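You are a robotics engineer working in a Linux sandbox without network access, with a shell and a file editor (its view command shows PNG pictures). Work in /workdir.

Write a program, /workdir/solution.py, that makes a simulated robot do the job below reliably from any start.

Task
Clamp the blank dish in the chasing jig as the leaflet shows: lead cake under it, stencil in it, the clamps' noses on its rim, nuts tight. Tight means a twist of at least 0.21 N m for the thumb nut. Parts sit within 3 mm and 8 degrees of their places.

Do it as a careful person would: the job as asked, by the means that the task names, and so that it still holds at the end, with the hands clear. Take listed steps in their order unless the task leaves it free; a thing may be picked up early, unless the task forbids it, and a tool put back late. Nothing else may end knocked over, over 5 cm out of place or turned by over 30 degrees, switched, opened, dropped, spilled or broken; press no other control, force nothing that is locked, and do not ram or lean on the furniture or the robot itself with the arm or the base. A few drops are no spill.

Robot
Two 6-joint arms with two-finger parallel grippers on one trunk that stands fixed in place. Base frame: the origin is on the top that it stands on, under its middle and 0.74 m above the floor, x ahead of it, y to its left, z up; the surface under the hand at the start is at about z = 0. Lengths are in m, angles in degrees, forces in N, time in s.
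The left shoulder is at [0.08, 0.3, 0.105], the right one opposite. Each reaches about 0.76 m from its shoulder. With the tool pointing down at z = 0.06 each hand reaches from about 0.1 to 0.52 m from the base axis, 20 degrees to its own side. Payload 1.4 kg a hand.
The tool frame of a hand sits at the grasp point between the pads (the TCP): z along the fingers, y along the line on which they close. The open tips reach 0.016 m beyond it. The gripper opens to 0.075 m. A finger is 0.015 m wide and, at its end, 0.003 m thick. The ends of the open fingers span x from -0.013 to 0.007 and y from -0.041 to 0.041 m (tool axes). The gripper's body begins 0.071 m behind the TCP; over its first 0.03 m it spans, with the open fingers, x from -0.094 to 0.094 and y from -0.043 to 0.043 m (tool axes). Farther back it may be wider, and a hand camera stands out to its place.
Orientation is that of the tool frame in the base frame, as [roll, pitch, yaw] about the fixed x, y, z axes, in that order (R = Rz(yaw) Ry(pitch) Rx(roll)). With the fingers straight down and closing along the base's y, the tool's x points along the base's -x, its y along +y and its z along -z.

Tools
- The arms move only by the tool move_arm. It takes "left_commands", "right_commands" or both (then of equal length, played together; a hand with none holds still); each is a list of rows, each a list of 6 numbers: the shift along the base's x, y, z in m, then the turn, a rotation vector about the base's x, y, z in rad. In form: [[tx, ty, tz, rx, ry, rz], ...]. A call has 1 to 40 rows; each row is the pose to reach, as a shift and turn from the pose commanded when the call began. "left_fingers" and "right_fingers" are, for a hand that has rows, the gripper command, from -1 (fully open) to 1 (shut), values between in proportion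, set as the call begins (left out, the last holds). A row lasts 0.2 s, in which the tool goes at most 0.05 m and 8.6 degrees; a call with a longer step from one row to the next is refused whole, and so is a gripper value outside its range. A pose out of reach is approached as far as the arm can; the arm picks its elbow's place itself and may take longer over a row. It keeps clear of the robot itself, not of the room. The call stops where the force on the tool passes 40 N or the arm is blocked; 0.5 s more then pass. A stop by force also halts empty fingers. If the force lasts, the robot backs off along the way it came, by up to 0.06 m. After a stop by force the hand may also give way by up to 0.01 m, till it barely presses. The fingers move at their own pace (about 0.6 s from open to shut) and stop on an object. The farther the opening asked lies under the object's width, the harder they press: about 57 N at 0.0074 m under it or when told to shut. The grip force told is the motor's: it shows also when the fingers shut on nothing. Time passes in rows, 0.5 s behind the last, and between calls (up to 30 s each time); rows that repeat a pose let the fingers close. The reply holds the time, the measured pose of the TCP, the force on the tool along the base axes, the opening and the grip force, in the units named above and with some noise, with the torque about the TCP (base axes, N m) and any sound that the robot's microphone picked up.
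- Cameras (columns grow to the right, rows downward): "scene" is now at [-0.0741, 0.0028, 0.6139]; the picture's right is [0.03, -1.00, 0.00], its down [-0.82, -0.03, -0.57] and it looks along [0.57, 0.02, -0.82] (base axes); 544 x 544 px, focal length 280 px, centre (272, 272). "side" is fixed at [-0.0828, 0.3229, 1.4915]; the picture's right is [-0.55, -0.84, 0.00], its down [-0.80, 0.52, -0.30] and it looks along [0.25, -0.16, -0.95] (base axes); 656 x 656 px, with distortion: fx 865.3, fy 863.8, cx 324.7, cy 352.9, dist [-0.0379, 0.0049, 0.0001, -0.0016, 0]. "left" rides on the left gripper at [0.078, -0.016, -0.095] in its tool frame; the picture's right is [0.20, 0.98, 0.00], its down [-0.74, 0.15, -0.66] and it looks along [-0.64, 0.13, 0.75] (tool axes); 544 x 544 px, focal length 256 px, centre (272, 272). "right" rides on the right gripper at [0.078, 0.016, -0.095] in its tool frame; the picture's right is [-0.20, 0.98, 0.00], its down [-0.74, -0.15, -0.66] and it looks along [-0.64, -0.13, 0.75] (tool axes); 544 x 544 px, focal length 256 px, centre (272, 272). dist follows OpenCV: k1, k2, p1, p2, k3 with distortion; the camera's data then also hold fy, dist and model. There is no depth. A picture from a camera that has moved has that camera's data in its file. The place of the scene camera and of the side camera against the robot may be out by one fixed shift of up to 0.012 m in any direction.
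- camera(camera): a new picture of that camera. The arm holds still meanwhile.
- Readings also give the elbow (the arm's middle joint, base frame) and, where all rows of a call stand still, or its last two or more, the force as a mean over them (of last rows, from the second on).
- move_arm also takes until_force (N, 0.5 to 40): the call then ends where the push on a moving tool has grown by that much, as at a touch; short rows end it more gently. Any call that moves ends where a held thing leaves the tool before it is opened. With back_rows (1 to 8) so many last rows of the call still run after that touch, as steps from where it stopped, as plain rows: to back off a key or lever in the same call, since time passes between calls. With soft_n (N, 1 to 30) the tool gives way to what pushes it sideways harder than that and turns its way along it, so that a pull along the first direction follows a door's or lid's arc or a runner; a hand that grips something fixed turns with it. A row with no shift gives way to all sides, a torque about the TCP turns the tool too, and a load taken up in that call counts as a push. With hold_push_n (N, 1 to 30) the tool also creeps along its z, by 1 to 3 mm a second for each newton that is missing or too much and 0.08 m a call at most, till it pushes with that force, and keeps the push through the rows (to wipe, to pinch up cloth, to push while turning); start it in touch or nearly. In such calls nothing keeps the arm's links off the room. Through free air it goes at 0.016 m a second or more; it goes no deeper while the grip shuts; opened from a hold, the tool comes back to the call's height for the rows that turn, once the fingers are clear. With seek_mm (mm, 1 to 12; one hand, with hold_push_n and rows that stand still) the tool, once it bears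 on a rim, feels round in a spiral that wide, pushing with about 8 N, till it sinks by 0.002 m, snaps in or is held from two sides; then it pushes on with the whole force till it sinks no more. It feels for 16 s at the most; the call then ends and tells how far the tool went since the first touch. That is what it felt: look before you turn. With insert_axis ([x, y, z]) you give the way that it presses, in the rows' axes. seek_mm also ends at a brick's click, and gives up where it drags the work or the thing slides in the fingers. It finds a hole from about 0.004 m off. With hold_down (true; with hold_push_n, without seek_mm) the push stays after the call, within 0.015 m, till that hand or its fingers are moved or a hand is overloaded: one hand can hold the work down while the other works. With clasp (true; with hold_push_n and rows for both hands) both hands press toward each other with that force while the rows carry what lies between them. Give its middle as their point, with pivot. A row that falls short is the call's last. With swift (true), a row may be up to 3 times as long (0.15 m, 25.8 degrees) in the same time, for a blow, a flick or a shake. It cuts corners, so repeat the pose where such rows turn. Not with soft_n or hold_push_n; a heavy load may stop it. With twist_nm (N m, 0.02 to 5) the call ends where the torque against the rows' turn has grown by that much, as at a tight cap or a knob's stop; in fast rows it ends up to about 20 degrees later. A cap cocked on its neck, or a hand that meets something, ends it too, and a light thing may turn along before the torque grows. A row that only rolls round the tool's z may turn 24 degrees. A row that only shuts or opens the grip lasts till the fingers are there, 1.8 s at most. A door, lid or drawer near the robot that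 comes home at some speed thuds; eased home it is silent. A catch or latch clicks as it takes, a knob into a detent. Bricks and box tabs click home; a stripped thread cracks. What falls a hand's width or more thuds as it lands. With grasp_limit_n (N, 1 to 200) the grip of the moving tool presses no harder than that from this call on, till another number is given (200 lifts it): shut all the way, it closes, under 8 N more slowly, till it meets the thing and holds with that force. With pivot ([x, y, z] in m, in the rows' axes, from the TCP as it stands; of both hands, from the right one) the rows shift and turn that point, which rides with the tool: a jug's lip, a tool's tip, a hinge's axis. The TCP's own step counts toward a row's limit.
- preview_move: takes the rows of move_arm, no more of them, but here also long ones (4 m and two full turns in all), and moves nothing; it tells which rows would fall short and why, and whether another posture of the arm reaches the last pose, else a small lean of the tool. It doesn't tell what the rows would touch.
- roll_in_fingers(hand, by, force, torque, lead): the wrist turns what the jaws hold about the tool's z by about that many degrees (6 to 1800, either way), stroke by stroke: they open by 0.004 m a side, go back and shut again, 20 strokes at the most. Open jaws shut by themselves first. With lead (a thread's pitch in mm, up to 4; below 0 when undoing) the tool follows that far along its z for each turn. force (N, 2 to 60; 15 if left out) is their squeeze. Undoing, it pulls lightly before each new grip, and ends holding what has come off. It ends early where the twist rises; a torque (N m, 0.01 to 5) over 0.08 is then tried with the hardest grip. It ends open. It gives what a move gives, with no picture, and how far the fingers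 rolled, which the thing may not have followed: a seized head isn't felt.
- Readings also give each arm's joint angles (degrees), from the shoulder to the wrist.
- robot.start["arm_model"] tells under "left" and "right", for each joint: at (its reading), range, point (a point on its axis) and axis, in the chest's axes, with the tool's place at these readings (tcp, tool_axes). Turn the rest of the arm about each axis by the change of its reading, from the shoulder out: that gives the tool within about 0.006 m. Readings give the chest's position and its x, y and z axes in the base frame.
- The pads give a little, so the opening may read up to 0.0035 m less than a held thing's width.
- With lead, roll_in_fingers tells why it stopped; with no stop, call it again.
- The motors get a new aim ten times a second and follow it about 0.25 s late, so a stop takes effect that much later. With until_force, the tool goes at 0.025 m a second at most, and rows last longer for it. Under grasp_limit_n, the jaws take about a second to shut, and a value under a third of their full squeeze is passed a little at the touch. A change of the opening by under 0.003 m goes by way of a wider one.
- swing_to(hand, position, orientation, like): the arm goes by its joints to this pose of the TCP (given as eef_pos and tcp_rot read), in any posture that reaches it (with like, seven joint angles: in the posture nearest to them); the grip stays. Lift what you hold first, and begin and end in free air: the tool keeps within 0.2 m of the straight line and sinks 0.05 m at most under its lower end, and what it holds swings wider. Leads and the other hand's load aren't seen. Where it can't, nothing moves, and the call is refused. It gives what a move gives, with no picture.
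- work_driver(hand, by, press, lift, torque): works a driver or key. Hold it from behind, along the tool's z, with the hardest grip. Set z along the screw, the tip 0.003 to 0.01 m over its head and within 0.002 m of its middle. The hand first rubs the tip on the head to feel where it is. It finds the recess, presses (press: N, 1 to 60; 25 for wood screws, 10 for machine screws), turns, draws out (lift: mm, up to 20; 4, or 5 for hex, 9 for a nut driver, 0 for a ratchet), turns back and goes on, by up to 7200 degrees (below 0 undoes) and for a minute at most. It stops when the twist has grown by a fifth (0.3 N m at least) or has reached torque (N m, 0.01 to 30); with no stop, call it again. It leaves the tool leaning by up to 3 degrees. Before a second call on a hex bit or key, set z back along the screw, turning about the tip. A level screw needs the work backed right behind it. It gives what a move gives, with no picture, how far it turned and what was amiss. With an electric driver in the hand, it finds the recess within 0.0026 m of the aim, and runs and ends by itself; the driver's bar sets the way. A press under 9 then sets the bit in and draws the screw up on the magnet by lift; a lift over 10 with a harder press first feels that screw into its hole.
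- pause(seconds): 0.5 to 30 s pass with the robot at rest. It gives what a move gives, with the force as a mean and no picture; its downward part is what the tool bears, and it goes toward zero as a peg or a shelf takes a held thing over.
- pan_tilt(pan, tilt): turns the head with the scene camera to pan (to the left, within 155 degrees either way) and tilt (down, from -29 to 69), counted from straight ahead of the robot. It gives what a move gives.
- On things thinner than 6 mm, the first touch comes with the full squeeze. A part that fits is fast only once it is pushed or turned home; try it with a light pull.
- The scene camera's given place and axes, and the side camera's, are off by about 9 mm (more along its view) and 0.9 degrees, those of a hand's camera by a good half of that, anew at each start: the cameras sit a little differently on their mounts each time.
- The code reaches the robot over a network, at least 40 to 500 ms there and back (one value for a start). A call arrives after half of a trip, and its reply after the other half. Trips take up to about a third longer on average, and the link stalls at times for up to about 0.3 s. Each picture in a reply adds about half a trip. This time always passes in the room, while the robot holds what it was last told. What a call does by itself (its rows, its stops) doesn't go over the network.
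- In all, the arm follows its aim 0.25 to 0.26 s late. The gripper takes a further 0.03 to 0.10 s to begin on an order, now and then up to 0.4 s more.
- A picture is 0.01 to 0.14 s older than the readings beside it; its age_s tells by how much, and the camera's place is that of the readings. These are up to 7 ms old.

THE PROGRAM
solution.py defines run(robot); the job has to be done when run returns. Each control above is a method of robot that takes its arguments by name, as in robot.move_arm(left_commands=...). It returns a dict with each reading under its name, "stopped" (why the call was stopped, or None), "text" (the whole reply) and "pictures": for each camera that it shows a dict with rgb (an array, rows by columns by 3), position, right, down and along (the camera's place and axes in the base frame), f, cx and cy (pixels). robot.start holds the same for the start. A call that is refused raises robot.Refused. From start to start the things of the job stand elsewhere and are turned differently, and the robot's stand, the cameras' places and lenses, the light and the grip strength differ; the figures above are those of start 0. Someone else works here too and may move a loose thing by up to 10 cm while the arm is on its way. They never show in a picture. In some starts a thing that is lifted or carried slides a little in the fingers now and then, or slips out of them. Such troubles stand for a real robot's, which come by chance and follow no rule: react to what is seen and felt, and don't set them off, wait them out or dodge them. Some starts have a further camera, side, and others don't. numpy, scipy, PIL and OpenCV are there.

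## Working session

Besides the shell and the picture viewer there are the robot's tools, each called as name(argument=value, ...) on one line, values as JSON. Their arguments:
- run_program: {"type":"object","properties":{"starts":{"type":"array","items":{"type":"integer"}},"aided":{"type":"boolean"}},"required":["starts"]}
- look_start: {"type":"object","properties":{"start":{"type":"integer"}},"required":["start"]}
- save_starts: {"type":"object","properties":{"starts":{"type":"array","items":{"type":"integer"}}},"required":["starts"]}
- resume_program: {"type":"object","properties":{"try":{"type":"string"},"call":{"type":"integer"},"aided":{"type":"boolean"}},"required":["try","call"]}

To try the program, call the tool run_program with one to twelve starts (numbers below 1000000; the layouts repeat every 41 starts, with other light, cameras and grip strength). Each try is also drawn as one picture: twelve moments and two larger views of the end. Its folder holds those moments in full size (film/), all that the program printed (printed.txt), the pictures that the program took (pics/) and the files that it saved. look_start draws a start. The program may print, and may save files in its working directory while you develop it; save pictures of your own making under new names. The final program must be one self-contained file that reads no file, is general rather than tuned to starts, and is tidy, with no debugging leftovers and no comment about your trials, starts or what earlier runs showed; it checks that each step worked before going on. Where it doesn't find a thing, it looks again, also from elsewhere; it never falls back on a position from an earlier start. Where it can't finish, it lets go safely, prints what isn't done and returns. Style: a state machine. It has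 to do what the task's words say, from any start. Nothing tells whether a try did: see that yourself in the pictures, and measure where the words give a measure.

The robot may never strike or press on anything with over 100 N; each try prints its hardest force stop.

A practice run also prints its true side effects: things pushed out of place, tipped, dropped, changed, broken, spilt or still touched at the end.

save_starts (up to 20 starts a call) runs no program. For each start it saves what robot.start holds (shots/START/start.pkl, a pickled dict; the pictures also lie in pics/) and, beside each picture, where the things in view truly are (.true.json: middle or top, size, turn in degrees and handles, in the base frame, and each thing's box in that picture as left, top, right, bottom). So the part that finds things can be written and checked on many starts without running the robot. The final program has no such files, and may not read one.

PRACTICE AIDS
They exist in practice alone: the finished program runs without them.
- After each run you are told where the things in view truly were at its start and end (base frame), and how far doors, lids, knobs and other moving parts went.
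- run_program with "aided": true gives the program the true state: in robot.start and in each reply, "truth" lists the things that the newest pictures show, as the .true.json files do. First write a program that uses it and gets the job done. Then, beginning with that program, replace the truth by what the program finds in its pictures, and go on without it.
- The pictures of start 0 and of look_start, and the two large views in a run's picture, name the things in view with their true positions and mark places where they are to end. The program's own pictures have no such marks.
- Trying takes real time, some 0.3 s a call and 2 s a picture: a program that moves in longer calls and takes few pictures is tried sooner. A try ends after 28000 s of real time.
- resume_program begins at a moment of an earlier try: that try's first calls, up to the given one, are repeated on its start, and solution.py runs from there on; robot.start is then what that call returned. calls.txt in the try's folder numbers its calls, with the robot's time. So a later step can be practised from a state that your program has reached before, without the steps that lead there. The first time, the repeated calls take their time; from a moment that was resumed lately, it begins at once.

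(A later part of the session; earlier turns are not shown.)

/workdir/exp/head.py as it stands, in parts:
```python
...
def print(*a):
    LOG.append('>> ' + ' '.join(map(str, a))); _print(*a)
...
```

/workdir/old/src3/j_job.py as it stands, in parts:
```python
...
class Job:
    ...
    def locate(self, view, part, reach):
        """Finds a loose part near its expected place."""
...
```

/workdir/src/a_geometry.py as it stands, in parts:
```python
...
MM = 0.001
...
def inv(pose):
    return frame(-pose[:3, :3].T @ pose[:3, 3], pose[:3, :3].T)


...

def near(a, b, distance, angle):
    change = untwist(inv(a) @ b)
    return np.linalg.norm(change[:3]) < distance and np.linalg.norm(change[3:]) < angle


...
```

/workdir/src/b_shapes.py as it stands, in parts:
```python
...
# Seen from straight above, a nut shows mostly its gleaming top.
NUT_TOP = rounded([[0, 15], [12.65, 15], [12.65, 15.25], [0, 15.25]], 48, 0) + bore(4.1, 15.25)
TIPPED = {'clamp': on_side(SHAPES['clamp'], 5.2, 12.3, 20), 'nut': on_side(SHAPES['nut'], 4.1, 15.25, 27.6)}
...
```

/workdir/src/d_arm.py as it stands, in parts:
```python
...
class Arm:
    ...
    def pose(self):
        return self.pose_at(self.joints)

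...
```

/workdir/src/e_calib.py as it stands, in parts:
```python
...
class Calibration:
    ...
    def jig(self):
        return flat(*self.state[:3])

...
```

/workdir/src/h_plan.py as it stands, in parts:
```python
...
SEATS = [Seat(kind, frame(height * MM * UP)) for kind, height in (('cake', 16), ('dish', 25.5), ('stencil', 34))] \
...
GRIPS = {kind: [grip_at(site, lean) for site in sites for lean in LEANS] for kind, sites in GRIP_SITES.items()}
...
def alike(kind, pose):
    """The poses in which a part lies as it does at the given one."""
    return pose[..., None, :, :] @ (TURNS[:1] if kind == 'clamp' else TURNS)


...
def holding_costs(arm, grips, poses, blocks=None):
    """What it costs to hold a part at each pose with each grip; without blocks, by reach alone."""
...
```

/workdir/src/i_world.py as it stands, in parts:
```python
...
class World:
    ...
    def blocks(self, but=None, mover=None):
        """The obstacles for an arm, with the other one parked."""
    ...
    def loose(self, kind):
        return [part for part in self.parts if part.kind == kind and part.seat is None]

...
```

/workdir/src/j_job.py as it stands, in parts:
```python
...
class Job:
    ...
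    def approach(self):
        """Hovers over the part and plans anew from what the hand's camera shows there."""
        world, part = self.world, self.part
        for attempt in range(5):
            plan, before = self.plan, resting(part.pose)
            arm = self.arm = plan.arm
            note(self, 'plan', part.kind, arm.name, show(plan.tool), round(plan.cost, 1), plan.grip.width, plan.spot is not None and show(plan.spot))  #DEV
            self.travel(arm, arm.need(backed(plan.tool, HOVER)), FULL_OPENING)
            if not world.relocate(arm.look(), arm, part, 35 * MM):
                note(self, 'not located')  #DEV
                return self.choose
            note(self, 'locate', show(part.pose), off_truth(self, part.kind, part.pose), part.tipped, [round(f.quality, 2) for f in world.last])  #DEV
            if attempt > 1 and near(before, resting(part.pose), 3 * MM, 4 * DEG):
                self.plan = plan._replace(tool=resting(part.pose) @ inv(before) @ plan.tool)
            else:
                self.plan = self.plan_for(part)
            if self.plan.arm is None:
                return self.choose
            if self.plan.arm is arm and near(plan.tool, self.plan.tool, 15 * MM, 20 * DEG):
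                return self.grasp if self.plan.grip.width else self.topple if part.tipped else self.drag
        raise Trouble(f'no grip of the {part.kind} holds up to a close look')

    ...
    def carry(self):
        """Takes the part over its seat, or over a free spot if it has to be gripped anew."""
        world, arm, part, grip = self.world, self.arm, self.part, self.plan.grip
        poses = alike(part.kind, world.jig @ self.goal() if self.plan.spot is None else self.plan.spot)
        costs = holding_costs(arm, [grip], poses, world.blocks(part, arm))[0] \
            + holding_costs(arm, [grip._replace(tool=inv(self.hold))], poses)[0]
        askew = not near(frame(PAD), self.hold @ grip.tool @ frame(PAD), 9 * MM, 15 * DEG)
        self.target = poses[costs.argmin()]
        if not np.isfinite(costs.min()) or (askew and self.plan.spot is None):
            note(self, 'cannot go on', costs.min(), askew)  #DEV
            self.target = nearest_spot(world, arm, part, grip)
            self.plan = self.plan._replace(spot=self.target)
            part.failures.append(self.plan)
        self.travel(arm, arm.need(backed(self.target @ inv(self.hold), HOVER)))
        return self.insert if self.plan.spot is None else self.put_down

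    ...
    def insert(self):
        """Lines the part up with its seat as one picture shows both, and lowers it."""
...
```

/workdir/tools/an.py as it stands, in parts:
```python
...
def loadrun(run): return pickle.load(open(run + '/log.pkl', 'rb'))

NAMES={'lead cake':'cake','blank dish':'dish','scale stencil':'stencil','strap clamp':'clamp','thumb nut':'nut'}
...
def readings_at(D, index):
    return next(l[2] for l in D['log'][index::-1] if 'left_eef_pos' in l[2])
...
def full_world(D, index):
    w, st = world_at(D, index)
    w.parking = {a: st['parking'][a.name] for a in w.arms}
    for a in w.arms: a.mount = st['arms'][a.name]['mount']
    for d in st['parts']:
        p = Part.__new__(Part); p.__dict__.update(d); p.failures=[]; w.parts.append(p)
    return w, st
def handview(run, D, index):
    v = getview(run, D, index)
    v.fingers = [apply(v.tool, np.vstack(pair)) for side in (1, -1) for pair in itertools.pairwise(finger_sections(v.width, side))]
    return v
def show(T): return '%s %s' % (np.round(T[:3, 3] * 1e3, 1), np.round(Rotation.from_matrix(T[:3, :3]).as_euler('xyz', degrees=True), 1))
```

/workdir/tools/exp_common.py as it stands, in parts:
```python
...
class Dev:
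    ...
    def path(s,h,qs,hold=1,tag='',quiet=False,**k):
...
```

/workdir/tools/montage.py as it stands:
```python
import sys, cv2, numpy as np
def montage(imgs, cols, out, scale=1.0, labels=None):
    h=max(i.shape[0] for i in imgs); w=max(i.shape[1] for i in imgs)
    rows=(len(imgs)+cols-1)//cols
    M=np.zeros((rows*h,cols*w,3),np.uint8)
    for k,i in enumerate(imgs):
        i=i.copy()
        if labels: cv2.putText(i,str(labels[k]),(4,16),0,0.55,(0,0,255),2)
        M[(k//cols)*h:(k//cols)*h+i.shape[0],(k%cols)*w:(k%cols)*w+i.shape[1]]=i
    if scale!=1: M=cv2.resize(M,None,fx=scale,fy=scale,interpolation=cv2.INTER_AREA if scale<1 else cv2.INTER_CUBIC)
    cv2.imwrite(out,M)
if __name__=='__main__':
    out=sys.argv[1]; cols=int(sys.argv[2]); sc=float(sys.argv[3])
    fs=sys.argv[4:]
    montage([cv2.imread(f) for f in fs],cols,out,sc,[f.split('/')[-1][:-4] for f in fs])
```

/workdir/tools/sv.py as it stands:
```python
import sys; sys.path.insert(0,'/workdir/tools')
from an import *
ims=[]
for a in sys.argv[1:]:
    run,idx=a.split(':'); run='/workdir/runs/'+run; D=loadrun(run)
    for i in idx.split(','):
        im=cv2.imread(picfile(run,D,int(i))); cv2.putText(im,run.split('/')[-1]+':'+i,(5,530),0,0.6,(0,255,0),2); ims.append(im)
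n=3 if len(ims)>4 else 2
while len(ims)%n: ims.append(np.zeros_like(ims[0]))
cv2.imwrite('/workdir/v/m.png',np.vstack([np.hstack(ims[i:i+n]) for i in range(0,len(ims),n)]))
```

```bash
cd /workdir && export OMP_NUM_THREADS=1 OPENBLAS_NUM_THREADS=1 && sed -i 's/def near(a, b/def close_to(a, b/' src/a_geometry.py && sed -i 's/and near(/and close_to(/; s/not near(frame/not close_to(frame/' src/j_job.py && python3 - <<'E'
import sys; sys.path.insert(0,'tools')
from an import *
for run,i in (('023_start0',69),('023_start24',102),('023_start24',108),('025_start19',367),('025_start19',373),('025_start19',379)):
    run='runs/'+run; D=loadrun(run)
    w,st=full_world(D,i); v=handview(run,D,i)
    t=min((t for t in v.truth if t['name']=='thumb nut'),key=lambda t:np.linalg.norm(t['centre']-v.tool[:3,3]))
    p=min(w.loose('nut'),key=lambda p:np.linalg.norm(p.pose[:3,3]-t['centre']))
    w.upset={'nut'}
    r=w.locate(v,p,8*MM); print(t['centre'],r,p.tipped,[(round(f.quality,2),f.count,round(f.share,2),show(f.pose)) for f in w.last][:1])
E
python3 tools/sv.py 025_start30:$(grep -B3 ">> carry" runs/025_start30/notes.txt | grep hold | cut -d' ' -f1) >/dev/null; sed -n '/>> carry: the left/,/>> The stencil/p' runs/025_start30/notes.txt | grep -v " jig \| miss \| hold " | cut -c1-170
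```

```text
[0.153, -0.165, 0.008] True False [(1.0, 68, 1.0, '[ 154.9 -164.8    1.7] [  0.1   0.  171.8]')]
[0.197, 0.241, 0.008] True False [(1.0, 68, 1.0, '[198.7 241.3   1.5] [ -0.   -0.  151.3]')]
[0.197, 0.241, 0.008] True False [(1.0, 68, 1.0, '[198.4 241.2   1.9] [ 0.1 -0.  51. ]')]
[0.133, -0.368, 0.008] True False [(1.0, 68, 1.0, '[ 133.6 -366.8    1.6] [-0.1  0.1 -0. ]')]
[0.133, -0.368, 0.008] True False [(0.97, 68, 1.0, '[ 133.5 -367.1    1.8] [-0.1  0.1 -0. ]')]
[0.133, -0.368, 0.008] True False [(1.0, 68, 1.0, '[ 133.7 -366.9    1.9] [-0.1  0.1 -0. ]')]
>> carry: the left arm stopped: stopped in row 9 (left hand): the held thing left the tool; the commanded pose is now the measured one
90 t281 recover
>> The dish has slipped out.
92 t285 retrieve
95 t288 retrieved False False [229.2 263.8  -1.2] [ 0.  0. -0.] [0.23, 0.0]
95 t288 choose
95 t288 approach
95 t288 plan dish left [276.5 284.   27.6] [-171.    0.  165.] 0.6 0.0045000000000000005 False
97 t295 locate [261.6 216.8  -0.2] [0. 0. 0.] off [ 0.6 -1.2 -0.7] yaw -0 tilt 0 False [0.87, 0.0]
97 t295 grasp
99 t303 locate [261.2 215.7  -0.4] [0. 0. 0.] off [ 0.2 -2.3 -0.9] yaw -0 tilt 0
102 t309 shut [-0.5  0.2 -0.7  0.   0.   0.1] 0.0048
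104 t312 carry
105 t320 insert
116 t340 dipped [ 0.8 -0.9  0.9] [-0.2 -0.4  0.1]
116 t340 home [ 0.8 -0.9  0.9] [-0.2 -0.4  0.1]
120 t348 inspect
121 t348 seated [ 2.8 -0.1 -0.6] [-1.1 -0.1  0. ] 0.68 108 true [ 1.5  0.7 41. ] tilt 0
123 t350 seated [ 2.8 -0.7 -0.8] [0.  0.4 0. ] 0.89 88 true [ 1.5  0.7 41. ] tilt 0
123 t350 seated [ 2.9 -0.7 -1. ] [-0.1  0.3 -0. ] 0.9 88 true [ 1.5  0.7 41. ] tilt 0
>> inspect: the dish does not sit in its place
123 t350 recover
125 t356 choose
125 t356 approach
125 t356 plan dish left [270.6  30.6  52.1] [171.    0.   90.3] 0.9 0.0045000000000000005 False
127 t360 locate [337.   29.5  26.4] [0.  0.  0.3] off [-0.  -0.5  0.9] yaw -0 tilt 0 False [0.71, 0.0]
127 t360 grasp
129 t366 locate [336.7  29.1  25.3] [0.  0.  0.3] off [-0.3 -0.9 -0.2] yaw -0 tilt 0
134 t376 shut [-0.2  0.   0.2  0.1  0.1  0.2] 0.0036
136 t379 carry
137 t381 insert
147 t400 dipped [-0.9 -0.2 -1. ] [ 0.1  0.4 -0.2]
147 t400 home [-0.9 -0.2 -1. ] [ 0.1  0.4 -0.2]
151 t407 inspect
152 t407 seated [-0.7  0.4  0.2] [0.2 0.1 0. ] 0.73 113 true [-0.5  0.8 41. ] tilt 0
152 t407 choose
152 t407 approach
152 t407 plan stencil left [384.7 477.9  35.2] [ 180.   10. -165.] 1.3 0.0205 False
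154 t413 locate [387.8 477.6  -1.1] [0. 0. 0.] off [-2.2 -0.4 -1.1] yaw -0 tilt 0 False [0.98, 0.0]
154 t413 grasp
156 t419 locate [387.6 477.9  -1.2] [0. 0. 0.] off [-2.4 -0.1 -1.2] yaw -0 tilt 0
160 t427 shut [-0.5  0.6  0.7 -0.1 -0.2 -0.1] 0.0208
>> grasp: the left arm stopped: stopped in row 11 (left hand): the held thing left the tool; the commanded pose is now the measured one
161 t430 recover
>> The stencil has slipped out.
```

```bash
cd /workdir && export OMP_NUM_THREADS=1 OPENBLAS_NUM_THREADS=1 && sed -i 's/\[12.65, 15\], \[12.65, 15.25\], \[0, 15.25\]\], 48, 0/[12.9, 15], [12.9, 15.25], [0, 15.25]], 48, 0/' src/b_shapes.py && cat > tools/s6.py <<'E'
import sys; sys.path.insert(0,'/workdir/tools')
from an import *
import re
for run in sorted(glob.glob(sys.argv[1])):
    try: N=open(run+'/notes.txt').read().split('\n')
    except: continue
    if not any('slipped out' in l for l in N): continue
    try: D=loadrun(run)
    except: continue
    for k,l in enumerate(N):
        if 'slipped out' not in l: continue
        kind=l.split()[2]; i=int(N[k-1].split()[0]); sh=[m for m in N[:k] if ' shut ' in m][-1]; j=int(sh.split()[0])
        h='left' if 'left_commands' in D['log'][j][1] else 'right'
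        p0=np.array(D['log'][j][2][h+'_eef_pos'])
        i=next((n for n in range(j,i+1) if D['log'][n][2].get('stopped') or (h+'_gripper_width' in D['log'][n][2] and D['log'][n][2][h+'_gripper_width']<D['log'][j][2][h+'_gripper_width']-0.003)),i)
        r=readings_at(D,i); p1=np.array(r[h+'_eef_pos'])
        before=min((t for n in range(j,0,-1) for t in D['log'][n][2].get('truth',[]) if NAMES.get(t['name'])==kind and n>j-14),key=lambda t:np.linalg.norm(t['centre']-p0),default=None)
        others=[t['centre'] for n in range(0,j) for t in D['log'][n][2].get('truth',[]) if NAMES.get(t['name'])==kind]
        after=next((t for n in range(i,len(D['log'])) for t in D['log'][n][2].get('truth',[]) if NAMES.get(t['name'])==kind and np.linalg.norm(t['centre']-p1)<0.25 and (before is None or np.linalg.norm(np.array(t['centre'])-before['centre'])<0.002 or all(np.linalg.norm(np.array(t['centre'])-o)>0.002 for o in others))),None)
        print(run[5:],kind,'calls',i-j,'dt %.1f'%(r['t']-D['log'][j][2]['t']),'hand',np.round((p1-p0)*1e3),'landed',after and before and np.round((np.array(after['centre'])-before['centre'])*1e3),after and after['tilt'],(N[k-2][3:40]))
E
python3 tools/s6.py 'runs/0[012]*_start*'; sed -n '/>> put_down/,/shut/p' runs/025_start8/notes.txt | cut -c1-160;  grep -B9 '>> put_down' runs/025_start8/notes.txt | cut -c1-160
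```

```text
019_start12 dish calls 1 dt 3.6 hand [ 7.  6. 55.] landed [2. 6. 0.] 0 grasp: the left arm stopped: stopped 
019_start4 clamp calls 1 dt 2.6 hand [-0. -1. 56.] landed [ 4. -1.  0.] 0 grasp: the clamp is not held as it wa
022_start16 stencil calls 1 dt 4.0 hand [-15.  -4.  53.] landed [-10.  -3.   0.] 0 grasp: the left arm stopped: stopped 
022_start18 nut calls 1 dt 3.5 hand [ 0.  0. 55.] landed [ 2. -1.  0.] 0 grasp: the right arm stopped: stopped
022_start22 stencil calls 1 dt 3.3 hand [ 3.  1. 46.] landed [1. 2. 0.] 0 grasp: the left arm stopped: stopped 
022_start22 clamp calls 1 dt 2.9 hand [ 1. -1. 55.] landed [-4. 24.  0.] 180 grasp: the clamp is not held as it wa
022_start25 clamp calls 3 dt 5.8 hand [-8. 81. 85.] landed [5. 7. 0.] 0 carry: the right arm stopped: stopped
023_start4 clamp calls 3 dt 6.6 hand [122. -15.  67.] landed [127.   0.   0.] 0 choose: the right arm stopped: stoppe
025_start2 dish calls 3 dt 6.8 hand [102. -50. 109.] landed [ 54. -18.   0.] 0 carry: the right arm stopped: stopped
025_start30 dish calls 3 dt 6.7 hand [ 51. -64.  96.] landed [ 31. -47.   0.] 0 carry: the left arm stopped: stopped 
025_start30 stencil calls 1 dt 2.9 hand [ 1.  1. 54.] landed [3. 0. 0.] 0 grasp: the left arm stopped: stopped 
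025_start8 cake calls 1 dt 3.3 hand [ 7.  1. 58.] landed [3. 1. 0.] 0 grasp: the left arm stopped: stopped 
025_start8 nut calls 3 dt 6.4 hand [-14.  -3.  57.] landed [-19. -15.   0.] 0 put_down: the nut is not held as it w
>> put_down: the nut is not held as it was
315 t745 recover
>> The nut has slipped out.
317 t750 retrieve
319 t752 retrieved True False [ 371.  -270.4   -0.1] [0. 0. 0.] [1.0, 0.0]
319 t752 choose
319 t752 approach
319 t752 plan nut right [ 409.5 -445.    18.7] [180.  10. 150.] 1.6 0.0263 False
321 t760 locate [ 411.9 -447.    -0.2] [0. 0. 0.] off [ 3.9  1.  -0.7] yaw 0 tilt 0 False [1.0, 0.0]
321 t760 grasp
323 t765 locate [ 412.4 -445.5    0.1] [0. 0. 0.] off [ 4.4  2.5 -0.4] yaw 0 tilt 0
327 t774 shut [ 0.5 -1.2  0.6  0.2  0.2  0. ] 0.0267
303 t716 plan nut right [ 387.2 -253.4   18.7] [180.  10. 180.] 1.7 0.0263 False
305 t722 locate [ 390.3 -257.2    0.1] [ 0.  0. -0.] off [ 2.3 -0.2 -0.4] yaw 0 tilt 0 False [1.0, 0.0]
305 t722 grasp
307 t729 locate [ 390.2 -256.7   -0.1] [0. 0. 0.] off [ 2.2  0.3 -0.6] yaw 0 tilt 0
311 t738 shut [ 1.2 -0.7  1.2  0.1  0.2 -0.1] 0.0263
313 t742 hold 313 [-0.2 -0.  -0. ] [ 0.  -1.4 -0. ] 1.0 56 off [2.  0.4 1.3] yaw 0 tilt 0
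313 t742 carry
313 t742 cannot go on inf [ 1.01 -0.02  1.22  0.03 -1.21 -0.  ]
314 t745 put_down
>> put_down: the nut is not held as it was
```

```bash
cd /workdir && export OMP_NUM_THREADS=1 OPENBLAS_NUM_THREADS=1 && grep "cannot go on" runs/02[25]_start*/notes.txt | cut -c1-150; python3 - <<'E'
import sys; sys.path.insert(0,'tools')
from an import *
D=loadrun('runs/025_start8')
st=[s for s in D['states'] if s['n']==313 and s['state']=='carry'][0]
w,st=full_world(D,313); st=[s for s in D['states'] if s['n']==313 and s['state']=='carry'][0]
arm=w.arms[1]; print(st['step'], st['arms']['right']['barred'])
for p in w.parts: print(p.kind,p.seat,show(p.pose),round(p.quality,2))
part=min(w.loose('nut'),key=lambda p:np.linalg.norm(p.pose[:2,3]-[.39,-.257]))
poses=alike('nut',w.jig@SEATS[st['step']].pose)
for g in GRIPS['nut'][4:7]:
    print(np.round(holding_costs(arm,[g],poses,w.blocks(part,arm))[0],1))
print(np.round(holding_costs(arm,[g._replace(tool=inv(st['hold']))],poses)[0],1))
E
```

```text
runs/022_start21/notes.txt:136 t344 cannot go on inf [-4.48 -0.69  4.2   0.31 -9.35 -0.37]
runs/022_start22/notes.txt:294 t698 cannot go on inf [ 1.    0.16  0.33  0.05 -0.42 -0.01]
runs/022_start25/notes.txt:259 t609 cannot go on inf [ 0.6   0.1  -0.1   0.05 -0.8  -0.02]
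runs/022_start25/notes.txt:277 t643 cannot go on inf [ 0.18  0.08  0.06  0.05 -1.28 -0.02]
runs/022_start25/notes.txt:294 t674 cannot go on inf [ 0.99  0.06  0.49  0.05 -1.06 -0.02]
runs/025_start3/notes.txt:555 t1229 cannot go on inf [-3.34 -0.45  2.57 -0.08  1.35 -0.03]
runs/025_start6/notes.txt:243 t544 cannot go on inf [ 2.22 -0.08  1.03 -0.02 -1.41  0.  ]
runs/025_start6/notes.txt:263 t584 cannot go on inf [ 1.46 -0.26  1.46  0.04 -0.92 -0.01]
runs/025_start6/notes.txt:283 t625 cannot go on inf [ 1.47 -0.17  0.47  0.05 -0.92 -0.01]
runs/025_start8/notes.txt:294 t699 cannot go on inf [ 0.74 -0.03  0.73  0.09 -1.61 -0.02]
runs/025_start8/notes.txt:313 t742 cannot go on inf [ 1.01 -0.02  1.22  0.03 -1.21 -0.  ]
runs/025_start8/notes.txt:329 t777 cannot go on inf [ 0.1  -0.03  0.21  0.02 -1.1  -0.  ]
6 []
nut None [ 475.3 -187.1    0.7] [ 0.   0.  15.2] 1.0
clamp 3 [422.7 -69.7  56. ] [   0.     0.  -179.5] 1.0
dish 1 [333.8 -70.4  25.5] [0.  0.  0.5] 1.0
cake 0 [333.7 -69.6  16. ] [0.  0.  0.5] 1.0
stencil 2 [334.1 -71.   34. ] [0.  0.  0.5] 1.0
nut None [ 389.1 -255.6   50.8] [ 0.1 -1.1  0.1] 1.0
clamp 4 [289.2   5.7  56. ] [  0.    0.  -59.5] 1.0
clamp 5 [ 290.5 -147.5   56. ] [ 0.   0.  60.5] 1.0
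nut None [ 412.4 -446.7    0.5] [0. 0. 0.] 1.0
[inf inf inf inf inf inf inf inf inf inf inf inf inf inf inf inf inf inf inf inf inf inf inf inf]
[inf inf inf inf inf inf inf inf inf inf inf inf inf 1.2 1.1 1.2 1.6 inf inf inf inf inf inf inf]
[inf inf inf inf inf inf inf inf inf inf 2.  1.6 1.4 1.3 1.3 1.4 1.5 1.6 1.8 inf inf inf inf inf]
[inf inf inf inf inf inf inf inf inf inf inf inf inf inf inf inf inf inf inf inf inf inf inf inf]
```

```bash
cd /workdir && grep -n "resting\|upset\|find_tipped\|lost_at\|self.looks" src/*.py exp/x[td]*.py | cut -c1-200
```

```text
src/g_find.py:84:def find_tipped(view, kind, place, reach):
src/g_find.py:92:def find_parts(view, jig, upset):
src/g_find.py:93:    """The parts that a picture shows on the bench, as pairs of kind and fit; upset kinds may be tipped."""
src/g_find.py:109:            if kind in upset:
src/g_find.py:110:                fit = best_of([fit, find_tipped(view, kind, place, 15 * MM)])
src/h_plan.py:46:def resting(pose):
src/h_plan.py:99:    kind, poses, picks, puts = part.kind, alike(part.kind, resting(part.pose)), {}, {}
src/h_plan.py:150:    best, pose, (ahead, height) = NO_PLAN, resting(part.pose), DRAG_SITES[part.kind]
src/h_plan.py:172:    best, pose, (height, top) = NO_PLAN, resting(part.pose), TOPPLE_HEIGHTS[part.kind]
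src/i_world.py:24:        self.arms, self.parts, self.upset = arms, [], set()
src/i_world.py:38:            blocks += part_blocks(part.kind, resting(part.pose)) if part is not but else []
src/i_world.py:74:            poses = [resting(level(pose)) @ flat(0, 0, turn * DEG, height) for turn in turns for height in heights]
src/i_world.py:81:            fit = best_of([fit, view.search(NUT_TOP, [resting(part.pose)], view.span(part.pose, reach), spread)])
src/i_world.py:82:        tipped = find_tipped(view, part.kind, part.pose[:2, 3], reach) if part.kind in self.upset else NO_FIT
src/i_world.py:109:        for kind, fit in find_parts(view, self.jig, self.upset):
src/j_job.py:22:        self.arm = self.part = self.hold = self.target = self.step = self.looks = self.first_sight = None
src/j_job.py:99:        world.parts = [part for part in world.parts if part.seat is not None or resting(part.pose)[2, 3] > 0]
src/j_job.py:127:        self.looks = self.looks or self.ways_to_look()
src/j_job.py:128:        look = next(self.looks, None)
src/j_job.py:140:            plan, before = self.plan, resting(part.pose)
src/j_job.py:148:            if attempt > 1 and close_to(before, resting(part.pose), 3 * MM, 4 * DEG):
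src/j_job.py:149:                self.plan = plan._replace(tool=resting(part.pose) @ inv(before) @ plan.tool)
src/j_job.py:161:        shift = (self.plan.spot - resting(part.pose))[:3, 3]
src/j_job.py:182:        way = unit((self.plan.spot - resting(self.part.pose))[:3, 3])
src/j_job.py:190:        shift = (self.plan.spot - resting(part.pose))[:3, 3]
src/j_job.py:200:        turn = inv(resting(part.pose)) @ self.plan.tool
src/j_job.py:310:                part.pose, part.seat, self.looks = world.jig @ seat @ flat(*offset[:2, 3]), self.step, None
src/j_job.py:316:            self.looks = self.ways_to_look(part.pose[:3, 3])
src/j_job.py:367:            self.looks = self.ways_to_look(arm.pose[:3, 3] * [1, 1, 0])
src/j_job.py:371:            self.world.upset |= {part.kind} & TIPPED.keys()
src/j_job.py:505:    def ways_to_look(self, lost_at=None):
src/j_job.py:513:            if lost_at is not None:
src/j_job.py:514:                yield partial(with_hand, lost_at)
exp/xtip.py:28:            poses = alike(kind, resting(p.pose)); c = holding_costs(arm, grips, poses, world.blocks(p, arm))
exp/xtip.py:34:    turn = inv(resting(part.pose)) @ tool
exp/xtip.py:37:    self.plan = self.plan._replace(tool=resting(part.pose) @ turn)
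exp/xtip.py:54:    part.pose = self.victim_pose = spot; world.upset.add(kind); self.victim = part
```

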